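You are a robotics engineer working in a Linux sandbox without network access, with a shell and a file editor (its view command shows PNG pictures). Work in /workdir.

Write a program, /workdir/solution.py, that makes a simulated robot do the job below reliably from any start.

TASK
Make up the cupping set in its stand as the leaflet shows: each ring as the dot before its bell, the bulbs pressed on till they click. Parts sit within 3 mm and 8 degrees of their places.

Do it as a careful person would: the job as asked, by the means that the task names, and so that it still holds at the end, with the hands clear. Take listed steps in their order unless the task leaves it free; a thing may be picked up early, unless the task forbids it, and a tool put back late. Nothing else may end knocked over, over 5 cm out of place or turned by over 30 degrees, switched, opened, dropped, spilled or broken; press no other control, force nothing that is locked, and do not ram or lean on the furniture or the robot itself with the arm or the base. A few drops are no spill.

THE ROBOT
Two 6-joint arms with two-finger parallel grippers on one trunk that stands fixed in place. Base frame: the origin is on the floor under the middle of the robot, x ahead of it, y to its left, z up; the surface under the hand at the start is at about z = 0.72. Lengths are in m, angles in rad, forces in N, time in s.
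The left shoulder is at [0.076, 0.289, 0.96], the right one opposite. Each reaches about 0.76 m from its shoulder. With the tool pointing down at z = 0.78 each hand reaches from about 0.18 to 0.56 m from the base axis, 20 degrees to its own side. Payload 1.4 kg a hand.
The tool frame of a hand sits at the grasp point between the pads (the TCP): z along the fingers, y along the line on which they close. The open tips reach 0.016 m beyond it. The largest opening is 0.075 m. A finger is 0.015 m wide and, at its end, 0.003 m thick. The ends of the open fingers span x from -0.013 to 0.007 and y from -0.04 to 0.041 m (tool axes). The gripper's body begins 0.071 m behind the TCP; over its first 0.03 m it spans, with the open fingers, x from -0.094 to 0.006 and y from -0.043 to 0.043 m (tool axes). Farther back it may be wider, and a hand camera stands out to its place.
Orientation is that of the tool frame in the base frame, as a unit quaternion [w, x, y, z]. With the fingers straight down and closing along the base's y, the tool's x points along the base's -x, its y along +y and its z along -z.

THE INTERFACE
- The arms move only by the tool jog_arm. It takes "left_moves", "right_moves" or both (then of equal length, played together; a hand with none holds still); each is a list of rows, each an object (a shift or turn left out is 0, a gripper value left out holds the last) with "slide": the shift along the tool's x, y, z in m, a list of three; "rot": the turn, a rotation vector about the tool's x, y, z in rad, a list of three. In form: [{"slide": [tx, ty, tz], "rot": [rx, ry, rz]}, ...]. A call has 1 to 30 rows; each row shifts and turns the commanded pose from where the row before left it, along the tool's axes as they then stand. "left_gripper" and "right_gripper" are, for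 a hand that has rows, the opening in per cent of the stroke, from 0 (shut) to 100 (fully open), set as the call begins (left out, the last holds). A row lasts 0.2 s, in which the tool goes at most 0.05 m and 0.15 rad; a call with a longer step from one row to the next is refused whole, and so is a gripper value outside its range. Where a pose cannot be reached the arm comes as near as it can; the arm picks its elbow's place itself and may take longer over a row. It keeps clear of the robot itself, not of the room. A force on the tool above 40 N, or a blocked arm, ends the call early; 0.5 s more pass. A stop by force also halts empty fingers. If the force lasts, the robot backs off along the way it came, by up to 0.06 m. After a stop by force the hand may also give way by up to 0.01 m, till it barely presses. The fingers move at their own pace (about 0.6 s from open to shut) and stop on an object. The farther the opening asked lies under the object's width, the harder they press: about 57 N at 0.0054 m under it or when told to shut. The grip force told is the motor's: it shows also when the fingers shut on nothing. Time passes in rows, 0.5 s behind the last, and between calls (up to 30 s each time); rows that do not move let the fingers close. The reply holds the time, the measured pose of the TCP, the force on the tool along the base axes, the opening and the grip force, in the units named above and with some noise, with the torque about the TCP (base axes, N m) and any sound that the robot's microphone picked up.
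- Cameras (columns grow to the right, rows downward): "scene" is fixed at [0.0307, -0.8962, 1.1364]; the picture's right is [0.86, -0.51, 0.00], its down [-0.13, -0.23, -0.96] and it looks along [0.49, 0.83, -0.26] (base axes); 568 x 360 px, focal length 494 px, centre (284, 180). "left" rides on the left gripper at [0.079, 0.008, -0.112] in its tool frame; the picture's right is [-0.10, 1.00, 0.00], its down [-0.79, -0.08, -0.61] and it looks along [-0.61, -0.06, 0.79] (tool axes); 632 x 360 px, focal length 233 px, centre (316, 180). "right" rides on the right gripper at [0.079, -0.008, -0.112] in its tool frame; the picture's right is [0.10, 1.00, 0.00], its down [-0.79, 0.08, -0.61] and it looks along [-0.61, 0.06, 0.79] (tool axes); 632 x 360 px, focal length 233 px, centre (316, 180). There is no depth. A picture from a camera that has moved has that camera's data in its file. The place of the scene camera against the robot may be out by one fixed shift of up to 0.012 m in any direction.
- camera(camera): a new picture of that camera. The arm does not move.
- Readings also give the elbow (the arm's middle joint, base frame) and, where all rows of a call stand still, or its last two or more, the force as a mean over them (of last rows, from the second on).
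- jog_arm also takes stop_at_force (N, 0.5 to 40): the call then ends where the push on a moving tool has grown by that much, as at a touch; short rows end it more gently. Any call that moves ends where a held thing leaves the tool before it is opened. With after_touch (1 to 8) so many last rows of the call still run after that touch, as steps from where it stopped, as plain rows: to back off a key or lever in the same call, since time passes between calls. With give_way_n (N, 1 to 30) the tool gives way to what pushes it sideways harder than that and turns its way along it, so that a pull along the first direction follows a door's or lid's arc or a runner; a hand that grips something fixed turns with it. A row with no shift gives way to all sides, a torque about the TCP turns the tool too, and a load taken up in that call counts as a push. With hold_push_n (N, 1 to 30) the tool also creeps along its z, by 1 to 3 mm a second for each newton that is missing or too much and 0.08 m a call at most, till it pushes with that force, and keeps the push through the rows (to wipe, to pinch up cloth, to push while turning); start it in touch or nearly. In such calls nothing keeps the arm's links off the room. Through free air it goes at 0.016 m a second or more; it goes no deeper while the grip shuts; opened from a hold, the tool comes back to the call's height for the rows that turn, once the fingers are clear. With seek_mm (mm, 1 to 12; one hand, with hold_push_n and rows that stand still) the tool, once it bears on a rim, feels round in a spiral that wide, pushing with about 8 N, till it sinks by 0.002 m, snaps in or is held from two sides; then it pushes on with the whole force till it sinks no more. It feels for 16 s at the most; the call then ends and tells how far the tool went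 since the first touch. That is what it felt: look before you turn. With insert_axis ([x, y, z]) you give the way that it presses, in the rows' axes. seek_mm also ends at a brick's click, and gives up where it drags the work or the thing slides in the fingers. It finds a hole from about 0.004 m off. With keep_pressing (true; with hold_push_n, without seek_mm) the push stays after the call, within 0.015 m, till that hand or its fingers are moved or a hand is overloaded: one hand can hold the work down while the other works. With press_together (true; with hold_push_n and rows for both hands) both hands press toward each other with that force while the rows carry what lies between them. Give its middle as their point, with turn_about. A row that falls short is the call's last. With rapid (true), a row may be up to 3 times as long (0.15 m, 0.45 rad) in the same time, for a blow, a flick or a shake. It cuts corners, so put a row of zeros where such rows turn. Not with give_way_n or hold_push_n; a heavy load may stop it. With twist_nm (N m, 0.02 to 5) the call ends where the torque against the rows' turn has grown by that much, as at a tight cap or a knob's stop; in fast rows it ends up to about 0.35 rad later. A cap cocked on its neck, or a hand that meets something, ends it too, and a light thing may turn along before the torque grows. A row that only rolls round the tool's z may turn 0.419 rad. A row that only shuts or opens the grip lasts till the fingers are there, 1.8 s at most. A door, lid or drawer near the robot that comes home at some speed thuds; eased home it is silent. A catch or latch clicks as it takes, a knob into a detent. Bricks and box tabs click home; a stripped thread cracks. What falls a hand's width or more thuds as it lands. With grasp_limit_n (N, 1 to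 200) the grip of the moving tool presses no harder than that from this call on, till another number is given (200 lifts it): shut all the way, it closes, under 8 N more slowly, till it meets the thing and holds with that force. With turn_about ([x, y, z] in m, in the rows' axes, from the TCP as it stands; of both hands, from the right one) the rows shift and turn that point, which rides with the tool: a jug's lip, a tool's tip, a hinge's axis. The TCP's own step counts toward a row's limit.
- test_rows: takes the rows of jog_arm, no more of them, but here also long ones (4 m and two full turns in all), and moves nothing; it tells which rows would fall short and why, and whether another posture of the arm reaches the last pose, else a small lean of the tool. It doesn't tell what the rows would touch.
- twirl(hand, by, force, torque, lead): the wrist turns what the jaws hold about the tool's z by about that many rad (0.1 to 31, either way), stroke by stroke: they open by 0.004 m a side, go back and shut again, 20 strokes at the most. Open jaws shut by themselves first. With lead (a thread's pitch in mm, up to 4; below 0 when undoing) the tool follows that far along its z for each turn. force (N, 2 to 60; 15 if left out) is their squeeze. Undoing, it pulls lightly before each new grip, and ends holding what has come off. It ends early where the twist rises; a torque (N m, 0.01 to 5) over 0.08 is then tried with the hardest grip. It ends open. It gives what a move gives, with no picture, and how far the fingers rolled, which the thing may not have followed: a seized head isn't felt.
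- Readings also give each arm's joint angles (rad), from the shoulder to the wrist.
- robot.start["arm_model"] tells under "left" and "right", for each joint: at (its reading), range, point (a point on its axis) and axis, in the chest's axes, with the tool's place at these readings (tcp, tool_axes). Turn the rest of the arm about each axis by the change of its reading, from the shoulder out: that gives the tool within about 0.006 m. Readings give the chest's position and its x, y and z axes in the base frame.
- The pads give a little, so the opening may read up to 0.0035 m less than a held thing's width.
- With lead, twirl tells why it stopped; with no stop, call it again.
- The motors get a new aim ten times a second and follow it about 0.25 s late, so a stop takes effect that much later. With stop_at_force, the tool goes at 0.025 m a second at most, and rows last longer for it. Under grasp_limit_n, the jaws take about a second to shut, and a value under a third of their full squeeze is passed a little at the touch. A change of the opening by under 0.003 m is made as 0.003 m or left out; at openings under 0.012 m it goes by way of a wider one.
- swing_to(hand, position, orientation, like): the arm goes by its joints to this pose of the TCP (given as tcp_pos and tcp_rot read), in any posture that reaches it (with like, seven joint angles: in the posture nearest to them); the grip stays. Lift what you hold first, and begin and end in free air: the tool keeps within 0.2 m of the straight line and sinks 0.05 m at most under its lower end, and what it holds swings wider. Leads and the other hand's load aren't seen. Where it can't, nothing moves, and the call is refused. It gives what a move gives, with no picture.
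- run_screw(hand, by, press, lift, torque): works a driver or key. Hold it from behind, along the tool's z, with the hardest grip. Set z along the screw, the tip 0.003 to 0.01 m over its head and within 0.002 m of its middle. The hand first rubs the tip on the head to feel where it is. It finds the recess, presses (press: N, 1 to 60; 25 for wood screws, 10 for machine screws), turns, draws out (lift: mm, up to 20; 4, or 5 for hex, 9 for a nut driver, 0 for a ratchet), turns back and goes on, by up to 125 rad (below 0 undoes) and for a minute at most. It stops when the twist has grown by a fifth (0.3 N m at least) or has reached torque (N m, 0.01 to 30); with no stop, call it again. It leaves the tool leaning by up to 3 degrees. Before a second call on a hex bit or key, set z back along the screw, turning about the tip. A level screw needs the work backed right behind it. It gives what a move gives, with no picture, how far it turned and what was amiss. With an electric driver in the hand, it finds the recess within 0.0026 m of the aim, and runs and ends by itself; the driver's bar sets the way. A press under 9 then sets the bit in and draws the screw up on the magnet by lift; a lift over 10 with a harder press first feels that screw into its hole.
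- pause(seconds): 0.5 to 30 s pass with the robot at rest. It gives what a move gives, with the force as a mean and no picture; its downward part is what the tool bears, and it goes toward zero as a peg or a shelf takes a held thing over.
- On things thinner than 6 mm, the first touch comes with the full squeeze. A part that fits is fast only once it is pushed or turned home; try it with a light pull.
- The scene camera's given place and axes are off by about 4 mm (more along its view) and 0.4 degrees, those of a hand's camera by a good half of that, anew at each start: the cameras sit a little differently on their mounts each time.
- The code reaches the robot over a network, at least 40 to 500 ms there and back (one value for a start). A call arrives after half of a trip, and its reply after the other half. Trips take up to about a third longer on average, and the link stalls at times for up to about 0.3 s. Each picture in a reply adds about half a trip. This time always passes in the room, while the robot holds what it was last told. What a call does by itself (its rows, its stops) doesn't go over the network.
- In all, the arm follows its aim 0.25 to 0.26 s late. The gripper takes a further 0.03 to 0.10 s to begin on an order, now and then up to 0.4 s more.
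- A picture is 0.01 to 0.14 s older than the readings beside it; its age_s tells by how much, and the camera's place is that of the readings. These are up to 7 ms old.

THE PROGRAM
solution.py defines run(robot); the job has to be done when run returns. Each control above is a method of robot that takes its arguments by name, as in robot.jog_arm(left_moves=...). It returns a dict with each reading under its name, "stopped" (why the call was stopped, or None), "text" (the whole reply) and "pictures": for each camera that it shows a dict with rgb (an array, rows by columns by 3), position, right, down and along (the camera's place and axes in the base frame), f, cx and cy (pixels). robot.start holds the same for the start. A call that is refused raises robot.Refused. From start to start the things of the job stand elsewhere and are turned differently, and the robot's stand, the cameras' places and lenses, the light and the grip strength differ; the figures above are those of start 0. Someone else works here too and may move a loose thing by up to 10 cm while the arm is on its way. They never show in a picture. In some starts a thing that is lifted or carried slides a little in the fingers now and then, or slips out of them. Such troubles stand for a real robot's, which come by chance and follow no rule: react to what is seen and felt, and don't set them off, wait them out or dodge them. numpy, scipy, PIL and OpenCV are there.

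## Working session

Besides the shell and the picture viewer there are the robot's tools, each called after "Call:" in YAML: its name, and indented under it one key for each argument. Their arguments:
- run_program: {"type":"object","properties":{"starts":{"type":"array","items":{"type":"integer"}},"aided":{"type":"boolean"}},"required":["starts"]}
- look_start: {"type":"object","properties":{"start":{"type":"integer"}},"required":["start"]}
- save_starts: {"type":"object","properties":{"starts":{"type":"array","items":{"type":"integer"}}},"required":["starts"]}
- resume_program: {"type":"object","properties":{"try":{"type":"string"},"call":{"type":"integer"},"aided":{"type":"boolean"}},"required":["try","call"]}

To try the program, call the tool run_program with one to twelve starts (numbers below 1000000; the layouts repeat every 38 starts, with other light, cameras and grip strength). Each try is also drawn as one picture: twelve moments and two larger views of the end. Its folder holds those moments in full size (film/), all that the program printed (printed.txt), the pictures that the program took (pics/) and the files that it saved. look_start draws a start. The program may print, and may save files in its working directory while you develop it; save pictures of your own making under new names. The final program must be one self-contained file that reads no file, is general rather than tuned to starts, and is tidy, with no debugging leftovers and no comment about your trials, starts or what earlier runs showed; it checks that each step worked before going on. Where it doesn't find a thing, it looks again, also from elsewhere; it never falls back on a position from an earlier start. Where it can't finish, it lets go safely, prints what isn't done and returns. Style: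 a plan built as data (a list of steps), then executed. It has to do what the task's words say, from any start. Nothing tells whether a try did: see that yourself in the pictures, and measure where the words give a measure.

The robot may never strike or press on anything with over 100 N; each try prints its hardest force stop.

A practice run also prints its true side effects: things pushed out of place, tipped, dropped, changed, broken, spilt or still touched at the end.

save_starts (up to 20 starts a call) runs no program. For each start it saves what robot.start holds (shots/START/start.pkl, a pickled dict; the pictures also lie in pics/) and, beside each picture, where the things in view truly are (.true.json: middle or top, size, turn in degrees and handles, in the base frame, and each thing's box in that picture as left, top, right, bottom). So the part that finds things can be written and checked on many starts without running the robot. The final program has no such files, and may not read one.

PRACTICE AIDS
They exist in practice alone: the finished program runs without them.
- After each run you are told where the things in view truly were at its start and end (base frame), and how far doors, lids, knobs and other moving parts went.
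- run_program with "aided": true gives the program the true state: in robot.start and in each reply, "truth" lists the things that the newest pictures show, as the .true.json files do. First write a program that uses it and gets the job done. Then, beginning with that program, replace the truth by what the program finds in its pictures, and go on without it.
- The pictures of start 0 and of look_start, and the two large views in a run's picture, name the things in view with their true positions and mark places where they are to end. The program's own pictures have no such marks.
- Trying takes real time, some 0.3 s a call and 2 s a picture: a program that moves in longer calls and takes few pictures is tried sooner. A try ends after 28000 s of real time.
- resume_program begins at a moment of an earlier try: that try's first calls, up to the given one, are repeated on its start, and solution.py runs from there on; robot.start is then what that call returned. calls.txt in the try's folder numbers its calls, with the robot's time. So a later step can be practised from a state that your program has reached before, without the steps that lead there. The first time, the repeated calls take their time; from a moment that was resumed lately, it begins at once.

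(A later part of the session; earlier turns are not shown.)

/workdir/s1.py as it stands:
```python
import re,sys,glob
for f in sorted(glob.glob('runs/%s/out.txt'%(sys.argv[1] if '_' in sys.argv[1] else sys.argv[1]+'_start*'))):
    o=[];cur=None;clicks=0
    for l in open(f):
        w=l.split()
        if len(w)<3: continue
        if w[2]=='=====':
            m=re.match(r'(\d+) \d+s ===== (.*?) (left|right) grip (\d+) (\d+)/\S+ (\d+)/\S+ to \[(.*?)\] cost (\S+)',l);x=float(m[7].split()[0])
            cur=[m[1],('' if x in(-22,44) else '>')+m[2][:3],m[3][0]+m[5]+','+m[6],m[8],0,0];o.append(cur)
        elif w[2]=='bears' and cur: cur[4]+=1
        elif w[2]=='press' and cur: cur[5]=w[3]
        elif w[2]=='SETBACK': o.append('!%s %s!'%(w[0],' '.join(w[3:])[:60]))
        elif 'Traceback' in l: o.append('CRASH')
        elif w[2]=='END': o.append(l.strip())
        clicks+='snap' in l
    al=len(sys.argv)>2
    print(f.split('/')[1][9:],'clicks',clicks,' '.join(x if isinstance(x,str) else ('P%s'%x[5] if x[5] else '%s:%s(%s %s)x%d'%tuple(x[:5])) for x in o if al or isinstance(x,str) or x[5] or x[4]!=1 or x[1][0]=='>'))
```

Call:
run_program:
  starts: [44,46,48,49,50,52,53,57,59,63,64,65]
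  aided: true

```text
start 44: the program ran to its end; ended at 1412 s after 951 calls; force stops 0; side effects: none; picture: runs/028_start44/film.png
truly, at the start (base frame, m): tiny cupping bell middle [0.475, 0.09, 0.759], turned -90.0 degrees; size ring middle [0.309, 0.087, 0.725], turned 57.0 degrees; small cupping bell middle [0.537, 0.069, 0.759], turned -157.0 degrees; size ring middle [0.32, -0.156, 0.725], turned 84.0 degrees; medium cupping bell middle [0.636, -0.227, 0.759], turned 148.0 degrees; size ring middle [0.277, -0.209, 0.725], turned -11.0 degrees; large cupping bell middle [0.512, -0.308, 0.759], turned -111.0 degrees; size ring middle [0.386, -0.136, 0.735], turned -49.0 degrees; glide oil bottle middle [0.644, -0.084, 0.771], turned -38.0 degrees; jade mushroom middle [0.621, 0.008, 0.753], turned -103.0 degrees; suction bulb middle [0.381, 0.088, 0.744], turned -76.0 degrees; suction bulb middle [0.386, 0.005, 0.744], turned -177.0 degrees; suction bulb middle [0.402, -0.255, 0.751], turned -90.0 degrees; suction bulb middle [0.388, -0.407, 0.736], turned -154.0 degrees; purple face towel middle [0.45, 0.326, 0.743], its own corners [[0.378, 0.404, 0.728], [0.372, 0.247, 0.739], [0.514, 0.255, 0.753], [0.466, 0.382, 0.763]], 29% lying open; white towel dish middle [0.45, 0.325, 0.74], turned -90.0 degrees
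truly, at the end (base frame, m): tiny cupping bell middle [0.486, -0.002, 0.775], turned -97.0 degrees; size ring middle [0.486, -0.002, 0.788], turned 94.0 degrees; small cupping bell middle [0.486, -0.064, 0.775], turned 179.0 degrees; size ring middle [0.486, -0.063, 0.788], turned 169.0 degrees; medium cupping bell middle [0.486, -0.132, 0.775], turned 150.0 degrees; size ring middle [0.486, -0.131, 0.789], turned -9.0 degrees; large cupping bell middle [0.486, -0.206, 0.775], turned -94.0 degrees; size ring middle [0.486, -0.206, 0.789], turned -15.0 degrees; glide oil bottle middle [0.553, -0.041, 0.779], turned -31.0 degrees; jade mushroom middle [0.552, -0.17, 0.761], turned -119.0 degrees; suction bulb middle [0.486, -0.002, 0.818], turned -164.0 degrees; suction bulb middle [0.486, -0.064, 0.818], turned 110.0 degrees; suction bulb middle [0.486, -0.132, 0.818], turned -91.0 degrees; suction bulb middle [0.486, -0.206, 0.818], turned 161.0 degrees; yellow toner plug middle [0.392, -0.434, 0.726], turned 90.0 degrees; purple toner plug middle [0.392, -0.477, 0.726], turned 90.0 degrees
setback: the bulb doesn't go in

start 46: the program ran to its end; ended at 1154 s after 638 calls; force stops 0; side effects: none; picture: runs/028_start46/film.png
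truly, at the start (base frame, m): tiny cupping bell middle [0.554, 0.307, 0.759], turned -58.0 degrees; size ring middle [0.361, 0.165, 0.725], turned 155.0 degrees; small cupping bell middle [0.67, 0.086, 0.759], turned 147.0 degrees; size ring middle [0.402, 0.051, 0.73], turned 113.0 degrees; medium cupping bell middle [0.623, -0.122, 0.759], turned 92.0 degrees; size ring middle [0.312, 0.011, 0.725], turned 102.0 degrees; large cupping bell middle [0.533, -0.159, 0.759], turned -71.0 degrees; size ring middle [0.335, 0.08, 0.725], turned -114.0 degrees; glide oil bottle middle [0.703, -0.092, 0.771], turned -137.0 degrees; jade mushroom middle [0.688, 0.216, 0.753], turned 28.0 degrees; suction bulb middle [0.451, 0.383, 0.736], turned 121.0 degrees; suction bulb middle [0.341, 0.232, 0.736], turned 128.0 degrees; suction bulb middle [0.452, -0.055, 0.751], turned -90.0 degrees; suction bulb middle [0.452, -0.125, 0.751], turned -90.0 degrees; green toner plug middle [0.442, -0.447, 0.726], turned 90.0 degrees; blue toner plug middle [0.442, -0.404, 0.726], turned 90.0 degrees
truly, at the end (base frame, m): tiny cupping bell middle [0.534, 0.202, 0.775], turned -89.0 degrees; size ring middle [0.534, 0.202, 0.788], turned 97.0 degrees; small cupping bell middle [0.533, 0.142, 0.775], turned 157.0 degrees; size ring middle [0.533, 0.142, 0.788], turned 0.0 degrees; medium cupping bell middle [0.532, 0.073, 0.775], turned 113.0 degrees; size ring middle [0.531, 0.073, 0.789], turned 13.0 degrees; large cupping bell middle [0.532, -0.001, 0.775], turned -57.0 degrees; size ring middle [0.531, -0.001, 0.789], turned -136.0 degrees; glide oil bottle middle [0.601, 0.163, 0.779], turned -109.0 degrees; jade mushroom middle [0.598, 0.033, 0.761], turned 5.0 degrees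; suction bulb middle [0.534, 0.202, 0.818], turned 139.0 degrees; suction bulb middle [0.532, 0.073, 0.818], turned -178.0 degrees; suction bulb middle [0.533, 0.142, 0.818], turned -67.0 degrees; suction bulb middle [0.532, -0.001, 0.818], turned -83.0 degrees; blue toner plug middle [0.442, -0.404, 0.726], turned 90.0 degrees; orange toner plug middle [0.442, -0.362, 0.726], turned 90.0 degrees

start 48: the program ran to its end; ended at 1245 s after 682 calls; force stops 0; side effects: none; picture: runs/028_start48/film.png
truly, at the start (base frame, m): tiny cupping bell middle [0.493, 0.175, 0.759], turned -120.0 degrees; size ring middle [0.291, 0.129, 0.725], turned -109.0 degrees; small cupping bell middle [0.651, 0.013, 0.759], turned 27.0 degrees; size ring middle [0.314, -0.03, 0.725], turned -113.0 degrees; medium cupping bell middle [0.57, -0.216, 0.759], turned 171.0 degrees; size ring middle [0.354, -0.094, 0.73], turned 80.0 degrees; large cupping bell middle [0.475, -0.234, 0.759], turned -36.0 degrees; size ring middle [0.363, 0.01, 0.733], turned -54.0 degrees; glide oil bottle middle [0.637, -0.229, 0.771], turned 28.0 degrees; jade mushroom middle [0.623, 0.162, 0.753], turned 79.0 degrees; suction bulb middle [0.318, 0.277, 0.736], turned -16.0 degrees; suction bulb middle [0.369, 0.199, 0.743], turned -147.0 degrees; suction bulb middle [0.402, -0.155, 0.751], turned -90.0 degrees; suction bulb middle [0.402, -0.225, 0.751], turned -90.0 degrees; yellow toner plug middle [0.392, -0.334, 0.726], turned 90.0 degrees; purple toner plug middle [0.392, -0.377, 0.726], turned 90.0 degrees
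truly, at the end (base frame, m): tiny cupping bell middle [0.485, 0.098, 0.775], turned -143.0 degrees; size ring middle [0.485, 0.098, 0.788], turned -20.0 degrees; small cupping bell middle [0.485, 0.037, 0.775], turned 55.0 degrees; size ring middle [0.485, 0.038, 0.788], turned 14.0 degrees; medium cupping bell middle [0.485, -0.032, 0.775], turned -164.0 degrees; size ring middle [0.484, -0.032, 0.789], turned -4.0 degrees; large cupping bell middle [0.486, -0.107, 0.775], turned -22.0 degrees; size ring middle [0.486, -0.108, 0.789], turned -146.0 degrees; glide oil bottle middle [0.551, 0.06, 0.779], turned 58.0 degrees; jade mushroom middle [0.552, -0.07, 0.761], turned 64.0 degrees; suction bulb middle [0.485, 0.098, 0.818], turned 74.0 degrees; suction bulb middle [0.485, 0.037, 0.818], turned 158.0 degrees; suction bulb middle [0.485, -0.032, 0.818], turned -83.0 degrees; suction bulb middle [0.486, -0.107, 0.818], turned -76.0 degrees; red toner plug middle [0.392, -0.419, 0.726], turned 90.0 degrees; purple toner plug middle [0.392, -0.377, 0.726], turned 90.0 degrees

start 49: the program ran to its end; ended at 1573 s after 842 calls; force stops 0; side effects: none; picture: runs/028_start49/film.png
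truly, at the start (base frame, m): tiny cupping bell middle [0.52, 0.23, 0.759], turned 5.0 degrees; size ring middle [0.294, 0.127, 0.725], turned 11.0 degrees; small cupping bell middle [0.617, 0.023, 0.759], turned -146.0 degrees; size ring middle [0.335, -0.183, 0.725], turned 0.0 degrees; medium cupping bell middle [0.634, -0.051, 0.759], turned -20.0 degrees; size ring middle [0.306, -0.036, 0.725], turned 123.0 degrees; large cupping bell middle [0.478, -0.21, 0.759], turned -90.0 degrees; size ring middle [0.369, -0.081, 0.733], turned 122.0 degrees; glide oil bottle middle [0.619, -0.12, 0.771], turned -70.0 degrees; jade mushroom middle [0.614, 0.115, 0.753], turned -4.0 degrees; suction bulb middle [0.319, 0.237, 0.736], turned -119.0 degrees; suction bulb middle [0.363, 0.11, 0.742], turned 180.0 degrees; suction bulb middle [0.402, -0.155, 0.751], turned -90.0 degrees; suction bulb middle [0.402, -0.225, 0.751], turned -90.0 degrees; cupping stand middle [0.51, -0.01, 0.74], turned -90.0 degrees; parts board middle [0.515, -0.01, 0.73], turned -90.0 degrees
truly, at the end (base frame, m): tiny cupping bell middle [0.487, 0.099, 0.775], turned -17.0 degrees; size ring middle [0.487, 0.099, 0.788], turned 94.0 degrees; small cupping bell middle [0.487, 0.038, 0.775], turned -112.0 degrees; size ring middle [0.486, 0.037, 0.788], turned 40.0 degrees; medium cupping bell middle [0.487, -0.032, 0.775], turned -88.0 degrees; size ring middle [0.486, -0.031, 0.789], turned -2.0 degrees; large cupping bell middle [0.486, -0.106, 0.775], turned -98.0 degrees; size ring middle [0.486, -0.106, 0.789], turned 39.0 degrees; glide oil bottle middle [0.552, 0.06, 0.779], turned -48.0 degrees; jade mushroom middle [0.553, -0.07, 0.761], turned 43.0 degrees; suction bulb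 middle [0.487, 0.099, 0.818], turned 138.0 degrees; suction bulb middle [0.487, 0.038, 0.818], turned 156.0 degrees; suction bulb middle [0.487, -0.032, 0.818], turned -81.0 degrees; suction bulb middle [0.486, -0.106, 0.818], turned -75.0 degrees; red toner plug middle [0.392, -0.419, 0.726], turned 90.0 degrees; purple toner plug middle [0.392, -0.377, 0.726], turned 90.0 degrees
setback: stopped in row 7 (left hand): the held thing left the tool; the commanded pose is now the measured one
setback: the medium bell has been moved

start 50: the program ran to its end; ended at 987 s after 642 calls; force stops 0; side effects: none; picture: runs/028_start50/film.png
truly, at the start (base frame, m): tiny cupping bell middle [0.46, 0.168, 0.759], turned 81.0 degrees; size ring middle [0.324, 0.158, 0.725], turned 76.0 degrees; small cupping bell middle [0.618, -0.061, 0.759], turned 158.0 degrees; size ring middle [0.398, -0.1, 0.735], turned -45.0 degrees; medium cupping bell middle [0.617, -0.122, 0.759], turned -177.0 degrees; size ring middle [0.312, -0.051, 0.725], turned -87.0 degrees; large cupping bell middle [0.478, -0.21, 0.759], turned -90.0 degrees; size ring middle [0.294, -0.1, 0.725], turned -29.0 degrees; glide oil bottle middle [0.555, -0.18, 0.771], turned 6.0 degrees; jade mushroom middle [0.648, 0.06, 0.753], turned -153.0 degrees; suction bulb middle [0.361, 0.288, 0.736], turned -53.0 degrees; suction bulb middle [0.298, 0.091, 0.736], turned 98.0 degrees; suction bulb middle [0.402, -0.155, 0.751], turned -90.0 degrees; suction bulb middle [0.402, -0.225, 0.751], turned -90.0 degrees; yellow toner plug middle [0.392, -0.334, 0.726], turned 90.0 degrees; purple toner plug middle [0.392, -0.377, 0.726], turned 90.0 degrees
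truly, at the end (base frame, m): tiny cupping bell middle [0.486, 0.099, 0.775], turned 76.0 degrees; size ring middle [0.486, 0.099, 0.788], turned 16.0 degrees; small cupping bell middle [0.487, 0.037, 0.775], turned 173.0 degrees; size ring middle [0.486, 0.037, 0.788], turned 61.0 degrees; medium cupping bell middle [0.487, -0.031, 0.775], turned -169.0 degrees; size ring middle [0.487, -0.031, 0.789], turned 170.0 degrees; large cupping bell middle [0.487, -0.105, 0.775], turned -61.0 degrees; size ring middle [0.486, -0.105, 0.789], turned -90.0 degrees; glide oil bottle middle [0.554, 0.06, 0.779], turned 28.0 degrees; jade mushroom middle [0.552, -0.07, 0.761], turned -168.0 degrees; suction bulb middle [0.486, 0.099, 0.818], turned 84.0 degrees; suction bulb middle [0.487, 0.037, 0.818], turned 149.0 degrees; suction bulb middle [0.487, -0.031, 0.818], turned -82.0 degrees; suction bulb middle [0.487, -0.105, 0.818], turned -82.0 degrees; red toner plug middle [0.392, -0.419, 0.726], turned 90.0 degrees; purple toner plug middle [0.392, -0.377, 0.726], turned 90.0 degrees

start 52: the program ran to its end; ended at 1142 s after 686 calls; force stops 0; side effects: none; picture: runs/028_start52/film.png
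truly, at the start (base frame, m): tiny cupping bell middle [0.544, 0.167, 0.759], turned -128.0 degrees; size ring middle [0.406, 0.268, 0.725], turned -90.0 degrees; small cupping bell middle [0.699, -0.115, 0.759], turned -116.0 degrees; size ring middle [0.404, -0.211, 0.73], turned 25.0 degrees; medium cupping bell middle [0.605, -0.21, 0.759], turned -90.0 degrees; size ring middle [0.327, -0.104, 0.725], turned 34.0 degrees; large cupping bell middle [0.528, -0.21, 0.759], turned -90.0 degrees; size ring middle [0.406, 0.009, 0.731], turned 96.0 degrees; glide oil bottle middle [0.679, -0.004, 0.771], turned -98.0 degrees; jade mushroom middle [0.684, 0.149, 0.753], turned -161.0 degrees; suction bulb middle [0.365, 0.186, 0.736], turned 65.0 degrees; suction bulb middle [0.349, 0.055, 0.736], turned 118.0 degrees; suction bulb middle [0.452, -0.155, 0.751], turned -90.0 degrees; suction bulb middle [0.47, -0.249, 0.743], turned -80.0 degrees; yellow toner plug middle [0.442, -0.334, 0.726], turned 90.0 degrees; purple toner plug middle [0.442, -0.377, 0.726], turned 90.0 degrees
truly, at the end (base frame, m): tiny cupping bell middle [0.533, 0.099, 0.775], turned -135.0 degrees; size ring middle [0.533, 0.099, 0.788], turned 15.0 degrees; small cupping bell middle [0.534, 0.038, 0.775], turned -108.0 degrees; size ring middle [0.534, 0.038, 0.788], turned -151.0 degrees; medium cupping bell middle [0.534, -0.031, 0.775], turned -66.0 degrees; size ring middle [0.534, -0.031, 0.789], turned -95.0 degrees; large cupping bell middle [0.535, -0.107, 0.775], turned -70.0 degrees; size ring middle [0.535, -0.107, 0.789], turned -112.0 degrees; glide oil bottle middle [0.6, 0.061, 0.779], turned -91.0 degrees; jade mushroom middle [0.602, -0.069, 0.761], turned -175.0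 degrees; suction bulb middle [0.533, 0.099, 0.818], turned 153.0 degrees; suction bulb middle [0.534, 0.038, 0.818], turned 159.0 degrees; suction bulb middle [0.535, -0.107, 0.818], turned -89.0 degrees; suction bulb middle [0.534, -0.031, 0.818], turned -135.0 degrees; red toner plug middle [0.442, -0.419, 0.726], turned 90.0 degrees; purple toner plug middle [0.442, -0.377, 0.726], turned 90.0 degrees

start 53: the program ran to its end; ended at 1163 s after 691 calls; force stops 0; side effects: none; picture: runs/028_start53/film.png
truly, at the start (base frame, m): tiny cupping bell middle [0.463, 0.264, 0.759], turned -163.0 degrees; size ring middle [0.298, 0.276, 0.725], turned 20.0 degrees; small cupping bell middle [0.596, 0.307, 0.759], turned 17.0 degrees; size ring middle [0.398, -0.179, 0.725], turned 164.0 degrees; medium cupping bell middle [0.555, -0.11, 0.759], turned -90.0 degrees; size ring middle [0.395, 0.077, 0.735], turned 32.0 degrees; large cupping bell middle [0.478, -0.11, 0.759], turned -90.0 degrees; size ring middle [0.286, 0.002, 0.725], turned 83.0 degrees; glide oil bottle middle [0.655, 0.063, 0.771], turned -121.0 degrees; jade mushroom middle [0.638, -0.004, 0.753], turned 85.0 degrees; suction bulb middle [0.355, 0.377, 0.736], turned 138.0 degrees; suction bulb middle [0.32, 0.142, 0.736], turned 8.0 degrees; suction bulb middle [0.402, -0.055, 0.751], turned -90.0 degrees; suction bulb middle [0.402, -0.125, 0.751], turned -90.0 degrees; yellow toner plug middle [0.392, -0.234, 0.726], turned 90.0 degrees; purple toner plug middle [0.392, -0.277, 0.726], turned 90.0 degrees
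truly, at the end (base frame, m): tiny cupping bell middle [0.483, 0.198, 0.775], turned 167.0 degrees; size ring middle [0.483, 0.198, 0.788], turned 53.0 degrees; small cupping bell middle [0.485, 0.138, 0.775], turned 25.0 degrees; size ring middle [0.485, 0.137, 0.788], turned -135.0 degrees; medium cupping bell middle [0.486, 0.07, 0.775], turned -74.0 degrees; size ring middle [0.486, 0.07, 0.789], turned 158.0 degrees; large cupping bell middle [0.486, -0.006, 0.775], turned -82.0 degrees; size ring middle [0.486, -0.006, 0.789], turned -42.0 degrees; glide oil bottle middle [0.551, 0.161, 0.779], turned -114.0 degrees; jade mushroom middle [0.553, 0.031, 0.761], turned 86.0 degrees; suction bulb middle [0.486, 0.07, 0.818], turned 150.0 degrees; suction bulb middle [0.483, 0.198, 0.818], turned 91.0 degrees; suction bulb middle [0.485, 0.138, 0.818], turned -31.0 degrees; suction bulb middle [0.486, -0.006, 0.818], turned -73.0 degrees; blue toner plug middle [0.392, -0.404, 0.726], turned 90.0 degrees; green toner plug middle [0.392, -0.447, 0.726], turned 90.0 degrees
setback: the fingers don't get round the blue ring

start 57: the program ran to its end; ended at 1364 s after 744 calls; force stops 0; side effects: none; picture: runs/028_start57/film.png
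truly, at the start (base frame, m): tiny cupping bell middle [0.512, 0.18, 0.759], turned 68.0 degrees; size ring middle [0.362, 0.136, 0.725], turned -158.0 degrees; small cupping bell middle [0.702, 0.028, 0.759], turned -36.0 degrees; size ring middle [0.397, -0.032, 0.729], turned 28.0 degrees; medium cupping bell middle [0.682, -0.05, 0.759], turned 14.0 degrees; size ring middle [0.417, -0.338, 0.725], turned -107.0 degrees; large cupping bell middle [0.528, -0.26, 0.759], turned -90.0 degrees; size ring middle [0.318, -0.061, 0.725], turned 50.0 degrees; glide oil bottle middle [0.682, -0.137, 0.771], turned -73.0 degrees; jade mushroom middle [0.702, 0.089, 0.753], turned -176.0 degrees; suction bulb middle [0.478, 0.239, 0.736], turned -20.0 degrees; suction bulb middle [0.454, 0.039, 0.744], turned 123.0 degrees; suction bulb middle [0.452, -0.205, 0.751], turned -90.0 degrees; suction bulb middle [0.499, -0.332, 0.736], turned 18.0 degrees; yellow toner plug middle [0.442, -0.384, 0.726], turned 90.0 degrees; purple toner plug middle [0.442, -0.427, 0.726], turned 90.0 degrees
truly, at the end (base frame, m): tiny cupping bell middle [0.536, 0.047, 0.775], turned 58.0 degrees; size ring middle [0.536, 0.047, 0.788], turned -26.0 degrees; small cupping bell middle [0.537, -0.014, 0.775], turned -34.0 degrees; size ring middle [0.536, -0.014, 0.788], turned 174.0 degrees; medium cupping bell middle [0.537, -0.083, 0.775], turned 19.0 degrees; size ring middle [0.536, -0.083, 0.789], turned 172.0 degrees; large cupping bell middle [0.536, -0.157, 0.775], turned -82.0 degrees; size ring middle [0.536, -0.157, 0.789], turned -61.0 degrees; glide oil bottle middle [0.603, 0.009, 0.779], turned -58.0 degrees; jade mushroom middle [0.603, -0.12, 0.761], turned 140.0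 degrees; suction bulb middle [0.536, 0.047, 0.818], turned 106.0 degrees; suction bulb middle [0.537, -0.014, 0.818], turned -178.0 degrees; suction bulb middle [0.536, -0.157, 0.818], turned -68.0 degrees; suction bulb middle [0.537, -0.083, 0.818], turned -83.0 degrees; yellow toner plug middle [0.442, -0.384, 0.726], turned 90.0 degrees; purple toner plug middle [0.442, -0.427, 0.726], turned 90.0 degrees

start 59: the program ran to its end; ended at 1140 s after 664 calls; force stops 0; side effects: none; picture: runs/028_start59/film.png
truly, at the start (base frame, m): tiny cupping bell middle [0.481, 0.118, 0.759], turned 63.0 degrees; size ring middle [0.404, 0.155, 0.733], turned -74.0 degrees; small cupping bell middle [0.649, 0.047, 0.759], turned 142.0 degrees; size ring middle [0.295, -0.341, 0.725], turned -139.0 degrees; medium cupping bell middle [0.634, -0.238, 0.759], turned -2.0 degrees; size ring middle [0.323, -0.136, 0.725], turned 5.0 degrees; large cupping bell middle [0.478, -0.26, 0.759], turned -90.0 degrees; size ring middle [0.273, -0.232, 0.725], turned 6.0 degrees; glide oil bottle middle [0.643, -0.155, 0.771], turned 110.0 degrees; jade mushroom middle [0.626, -0.03, 0.753], turned 169.0 degrees; suction bulb middle [0.304, 0.189, 0.736], turned 158.0 degrees; suction bulb middle [0.385, -0.011, 0.744], turned -180.0 degrees; suction bulb middle [0.408, -0.248, 0.744], turned 139.0 degrees; suction bulb middle [0.441, -0.35, 0.736], turned -168.0 degrees; purple face towel middle [0.45, 0.376, 0.743], its own corners [[0.378, 0.454, 0.728], [0.372, 0.297, 0.739], [0.514, 0.305, 0.753], [0.466, 0.432, 0.763]], 29% lying open; white towel dish middle [0.45, 0.375, 0.74], turned -90.0 degrees
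truly, at the end (base frame, m): tiny cupping bell middle [0.487, 0.047, 0.775], turned 54.0 degrees; size ring middle [0.487, 0.047, 0.788], turned -171.0 degrees; small cupping bell middle [0.486, -0.013, 0.775], turned 149.0 degrees; size ring middle [0.486, -0.013, 0.788], turned -165.0 degrees; medium cupping bell middle [0.486, -0.081, 0.775], turned 28.0 degrees; size ring middle [0.486, -0.081, 0.789], turned 65.0 degrees; large cupping bell middle [0.486, -0.155, 0.775], turned -83.0 degrees; size ring middle [0.486, -0.155, 0.789], turned -50.0 degrees; glide oil bottle middle [0.553, 0.009, 0.779], turned 124.0 degrees; jade mushroom middle [0.552, -0.12, 0.761], turned 146.0 degrees; suction bulb middle [0.487, 0.047, 0.818], turned 170.0 degrees; suction bulb middle [0.486, -0.013, 0.818], turned -168.0 degrees; suction bulb middle [0.486, -0.155, 0.818], turned -135.0 degrees; suction bulb middle [0.486, -0.081, 0.818], turned -124.0 degrees; purple toner plug middle [0.392, -0.427, 0.726], turned 90.0 degrees; yellow toner plug middle [0.392, -0.384, 0.726], turned 90.0 degrees

start 63: the program ran to its end; ended at 1274 s after 755 calls; force stops 0; side effects: none; picture: runs/028_start63/film.png
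truly, at the start (base frame, m): tiny cupping bell middle [0.477, 0.155, 0.759], turned -53.0 degrees; size ring middle [0.382, 0.063, 0.733], turned -22.0 degrees; small cupping bell middle [0.646, -0.065, 0.759], turned -43.0 degrees; size ring middle [0.308, -0.301, 0.725], turned 155.0 degrees; medium cupping bell middle [0.567, -0.246, 0.759], turned 85.0 degrees; size ring middle [0.271, -0.215, 0.725], turned 176.0 degrees; large cupping bell middle [0.478, -0.26, 0.759], turned -90.0 degrees; size ring middle [0.311, -0.107, 0.725], turned -94.0 degrees; glide oil bottle middle [0.64, -0.178, 0.771], turned 94.0 degrees; jade mushroom middle [0.643, 0.084, 0.753], turned 114.0 degrees; suction bulb middle [0.318, 0.014, 0.736], turned -1.0 degrees; suction bulb middle [0.394, 0.247, 0.736], turned 77.0 degrees; suction bulb middle [0.406, -0.162, 0.744], turned -36.0 degrees; suction bulb middle [0.427, -0.336, 0.736], turned -37.0 degrees; yellow toner plug middle [0.392, -0.384, 0.726], turned 90.0 degrees; purple toner plug middle [0.392, -0.427, 0.726], turned 90.0 degrees
truly, at the end (base frame, m): tiny cupping bell middle [0.486, 0.049, 0.775], turned -65.0 degrees; size ring middle [0.486, 0.049, 0.788], turned 76.0 degrees; small cupping bell middle [0.487, -0.012, 0.775], turned -15.0 degrees; size ring middle [0.486, -0.012, 0.788], turned 86.0 degrees; medium cupping bell middle [0.486, -0.082, 0.775], turned 105.0 degrees; size ring middle [0.485, -0.082, 0.789], turned -137.0 degrees; large cupping bell middle [0.487, -0.156, 0.775], turned -76.0 degrees; size ring middle [0.487, -0.156, 0.789], turned -149.0 degrees; glide oil bottle middle [0.553, 0.011, 0.779], turned 117.0 degrees; jade mushroom middle [0.552, -0.12, 0.761], turned 93.0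 degrees; suction bulb middle [0.486, -0.082, 0.818], turned -128.0 degrees; suction bulb middle [0.487, -0.012, 0.818], turned 123.0 degrees; suction bulb middle [0.486, 0.049, 0.818], turned 94.0 degrees; suction bulb middle [0.487, -0.156, 0.818], turned -75.0 degrees; purple toner plug middle [0.392, -0.427, 0.726], turned 90.0 degrees; yellow toner plug middle [0.392, -0.384, 0.726], turned 90.0 degrees
setback: stopped in row 5 (right hand): the held thing left the tool; the commanded pose is now the measured one

start 64: the program ran to its end; ended at 1283 s after 693 calls; force stops 0; side effects: none; picture: runs/028_start64/film.png
truly, at the start (base frame, m): tiny cupping bell middle [0.545, 0.136, 0.759], turned -154.0 degrees; size ring middle [0.493, 0.197, 0.725], turned -132.0 degrees; small cupping bell middle [0.672, 0.059, 0.759], turned 144.0 degrees; size ring middle [0.313, -0.203, 0.725], turned -11.0 degrees; medium cupping bell middle [0.652, -0.329, 0.759], turned 170.0 degrees; size ring middle [0.418, -0.14, 0.733], turned -86.0 degrees; large cupping bell middle [0.531, -0.346, 0.759], turned 90.0 degrees; size ring middle [0.379, -0.199, 0.725], turned -150.0 degrees; glide oil bottle middle [0.682, -0.171, 0.771], turned -133.0 degrees; jade mushroom middle [0.685, -0.097, 0.753], turned -121.0 degrees; suction bulb middle [0.406, -0.039, 0.742], turned 167.0 degrees; suction bulb middle [0.376, 0.143, 0.736], turned 39.0 degrees; suction bulb middle [0.452, -0.255, 0.751], turned -90.0 degrees; suction bulb middle [0.474, -0.299, 0.744], turned 57.0 degrees; yellow toner plug middle [0.442, -0.434, 0.726], turned 90.0 degrees; purple face towel middle [0.5, 0.326, 0.743], its own corners [[0.428, 0.404, 0.728], [0.422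, 0.247, 0.739], [0.564, 0.255, 0.753], [0.516, 0.382, 0.763]], 29% lying open
truly, at the end (base frame, m): tiny cupping bell middle [0.537, -0.003, 0.775], turned -166.0 degrees; size ring middle [0.537, -0.003, 0.788], turned -161.0 degrees; small cupping bell middle [0.537, -0.064, 0.775], turned 165.0 degrees; size ring middle [0.537, -0.065, 0.788], turned 122.0 degrees; medium cupping bell middle [0.538, -0.131, 0.775], turned -175.0 degrees; size ring middle [0.538, -0.131, 0.789], turned 17.0 degrees; large cupping bell middle [0.536, -0.207, 0.775], turned 105.0 degrees; size ring middle [0.536, -0.207, 0.789], turned -66.0 degrees; glide oil bottle middle [0.603, -0.041, 0.779], turned -81.0 degrees; jade mushroom middle [0.604, -0.17, 0.761], turned -130.0 degrees; suction bulb middle [0.537, -0.064, 0.818], turned -158.0 degrees; suction bulb middle [0.538, -0.131, 0.818], turned -133.0 degrees; suction bulb middle [0.536, -0.207, 0.818], turned -30.0 degrees; suction bulb middle [0.537, -0.003, 0.818], turned 170.0 degrees; yellow toner plug middle [0.442, -0.434, 0.726], turned 90.0 degrees; purple toner plug middle [0.442, -0.477, 0.726], turned 90.0 degrees
setback: stopped in row 5 (right hand): the held thing left the tool; the commanded pose is now the measured one

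start 65: the program ran to its end; ended at 1191 s after 734 calls; force stops 0; side effects: none; picture: runs/028_start65/film.png
truly, at the start (base frame, m): tiny cupping bell middle [0.525, 0.24, 0.759], turned -90.0 degrees; size ring middle [0.363, 0.085, 0.725], turned -12.0 degrees; small cupping bell middle [0.674, 0.183, 0.759], turned 123.0 degrees; size ring middle [0.413, 0.064, 0.733], turned 58.0 degrees; medium cupping bell middle [0.684, 0.091, 0.759], turned 62.0 degrees; size ring middle [0.323, -0.111, 0.725], turned 105.0 degrees; large cupping bell middle [0.551, -0.205, 0.759], turned 177.0 degrees; size ring middle [0.414, -0.043, 0.733], turned 67.0 degrees; glide oil bottle middle [0.679, -0.025, 0.771], turned -8.0 degrees; jade mushroom middle [0.646, 0.251, 0.753], turned 96.0 degrees; suction bulb middle [0.371, 0.272, 0.736], turned 140.0 degrees; suction bulb middle [0.422, 0.348, 0.736], turned -134.0 degrees; suction bulb middle [0.447, -0.244, 0.736], turned -135.0 degrees; suction bulb middle [0.468, -0.163, 0.744], turned 159.0 degrees; yellow toner plug middle [0.442, -0.284, 0.726], turned 90.0 degrees; purple toner plug middle [0.442, -0.327, 0.726], turned 90.0 degrees
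truly, at the end (base frame, m): tiny cupping bell middle [0.538, 0.149, 0.775], turned -113.0 degrees; size ring middle [0.538, 0.148, 0.788], turned 90.0 degrees; small cupping bell middle [0.537, 0.088, 0.775], turned 126.0 degrees; size ring middle [0.537, 0.087, 0.788], turned 37.0 degrees; medium cupping bell middle [0.537, 0.02, 0.775], turned 44.0 degrees; size ring middle [0.538, 0.02, 0.789], turned 131.0 degrees; large cupping bell middle [0.536, -0.057, 0.775], turned -162.0 degrees; size ring middle [0.536, -0.057, 0.789], turned -113.0 degrees; glide oil bottle middle [0.604, 0.11, 0.779], turned 7.0 degrees; jade mushroom middle [0.603, -0.02, 0.761], turned 67.0 degrees; suction bulb middle [0.537, 0.088, 0.818], turned 157.0 degrees; suction bulb middle [0.538, 0.149, 0.818], turned 170.0 degrees; suction bulb middle [0.536, -0.057, 0.818], turned -115.0 degrees; suction bulb middle [0.537, 0.02, 0.818], turned -148.0 degrees; orange toner plug middle [0.442, -0.412, 0.726], turned 90.0 degrees; red toner plug middle [0.442, -0.369, 0.726], turned 90.0 degrees
```

```bash
cd /workdir && cp -r src src_028 2>/dev/null; python s1.py 028; wc -l src/*.py
```

```text
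44 clicks 4 68:mus(r40,40 2.5)x5 343:yel(r5,5 2.3)x2 389:blu(r0,0 2.5)x2 506:bul(l38,35 1.6)x0 542:bul(r41,35 2.1)x13 !704 the bulb doesn't go in! 795:>bul(l21,21 0.8)x1 P20 P23 P17 P17 951 1412s END cpu 185
46 clicks 4 247:yel(l0,0 1.7)x3 341:blu(l5,5 3.0)x2 P14 P20 P17 P20 638 1154s END cpu 162
48 clicks 4 31:>sma(r55,55 3.4)x1 282:yel(l0,0 1.7)x2 550:bul(l12,65 2.2)x2 P14 P17 P14 P17 682 1245s END cpu 161
49 clicks 4 31:>sma(l40,40 1.4)x1 98:mus(l40,40 1.3)x0 !114 stopped in row 7 (left hand): the held thing left the tool; ! 142:>mus(l40,26 4.9)x1 176:mus(r44,35 1.7)x0 325:med(r40,40 3.5)x0 !328 the medium bell has been moved! 355:>med(l40,40 2.5)x1 496:pur(r0,0 3.0)x2 547:gre(l20,20 3.6)x3 P17 P14 P20 P14 842 1573s END cpu 264
50 clicks 4 291:gre(r9,20 2.2)x2 440:bul(r15,15 0.4)x2 P14 P17 P17 P14 642 987s END cpu 150
52 clicks 4 30:>sma(r45,45 3.1)x1 63:oil(r55,55 2.7)x2 336:pur(r33,5 3.7)x2 P17 P17 P17 P20 686 1142s END cpu 212
53 clicks 4 299:blu(l4,5 2.3)x0 !317 the fingers don't get round the blue ring! 346:blu(l8,5 2.4)x2 P14 P20 P17 P14 691 1163s END cpu 186
57 clicks 4 30:>mus(l55,55 2.1)x1 62:>sma(l65,65 3.9)x1 93:>med(r45,45 2.7)x1 590:>bul(l27,27 0.8)x1 P17 P20 P14 P20 744 1364s END cpu 186
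59 clicks 4 432:bul(r20,55 1.3)x0 501:>bul(r11,10 0.4)x1 P17 P20 P23 P20 664 1140s END cpu 154
63 clicks 4 31:>sma(r45,45 2.0)x1 !338 stopped in row 5 (right hand): the held thing left the tool;! 422:blu(r0,0 2.7)x2 506:bul(l26,45 1.1)x2 588:bul(r39,35 1.4)x2 P20 P20 P17 P20 755 1274s END cpu 173
64 clicks 4 30:>sma(l50,50 2.7)x1 63:oil(r45,45 1.6)x0 !78 stopped in row 5 (right hand): the held thing left the tool;! P11 P20 P17 P14 693 1283s END cpu 181
65 clicks 4 30:>med(l45,45 2.0)x1 367:blu(l20,20 3.8)x2 574:>bul(l25,17 1.1)x1 605:bul(l29,50 1.3)x0 P20 P20 P14 P14 734 1191s END cpu 192
   155 src/a_geom.py
   224 src/b_pic.py
    93 src/c_parts.py
   344 src/c_sight.py
   120 src/d_hand.py
   273 src/e_arm.py
   275 src/f_plan.py
   437 src/g_job.py
   141 src/h_steps.py
  2062 total
```

```bash
cd /workdir; cat build.py
```

```text
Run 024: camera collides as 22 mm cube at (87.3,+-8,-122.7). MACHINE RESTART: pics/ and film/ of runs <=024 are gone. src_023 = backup
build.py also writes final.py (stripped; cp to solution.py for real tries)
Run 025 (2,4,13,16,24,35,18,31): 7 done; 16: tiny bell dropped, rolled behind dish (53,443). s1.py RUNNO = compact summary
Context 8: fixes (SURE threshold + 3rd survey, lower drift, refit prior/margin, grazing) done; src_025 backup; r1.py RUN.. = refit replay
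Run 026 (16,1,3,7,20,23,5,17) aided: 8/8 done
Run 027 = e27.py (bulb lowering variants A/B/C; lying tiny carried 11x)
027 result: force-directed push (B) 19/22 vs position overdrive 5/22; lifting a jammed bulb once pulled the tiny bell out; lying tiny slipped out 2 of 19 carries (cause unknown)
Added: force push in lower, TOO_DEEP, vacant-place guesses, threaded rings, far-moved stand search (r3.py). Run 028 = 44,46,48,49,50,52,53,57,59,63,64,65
import glob,re
text=''.join(open(f).read().rstrip('\n')+'\n\n\n' for f in sorted(glob.glob('/workdir/src/*.py'))).rstrip('\n')+'\n'
open('/workdir/main.py','w').write(text)
# the stripped, self-contained version
text=text.replace('def note(*words):\n    pass\n\n\n','')
text=re.sub(r'(?m)^ *note\(.*\)\n','',text)
assert 'note(' not in text;compile(text,'final','exec')
open('/workdir/final.py','w').write(text)
```

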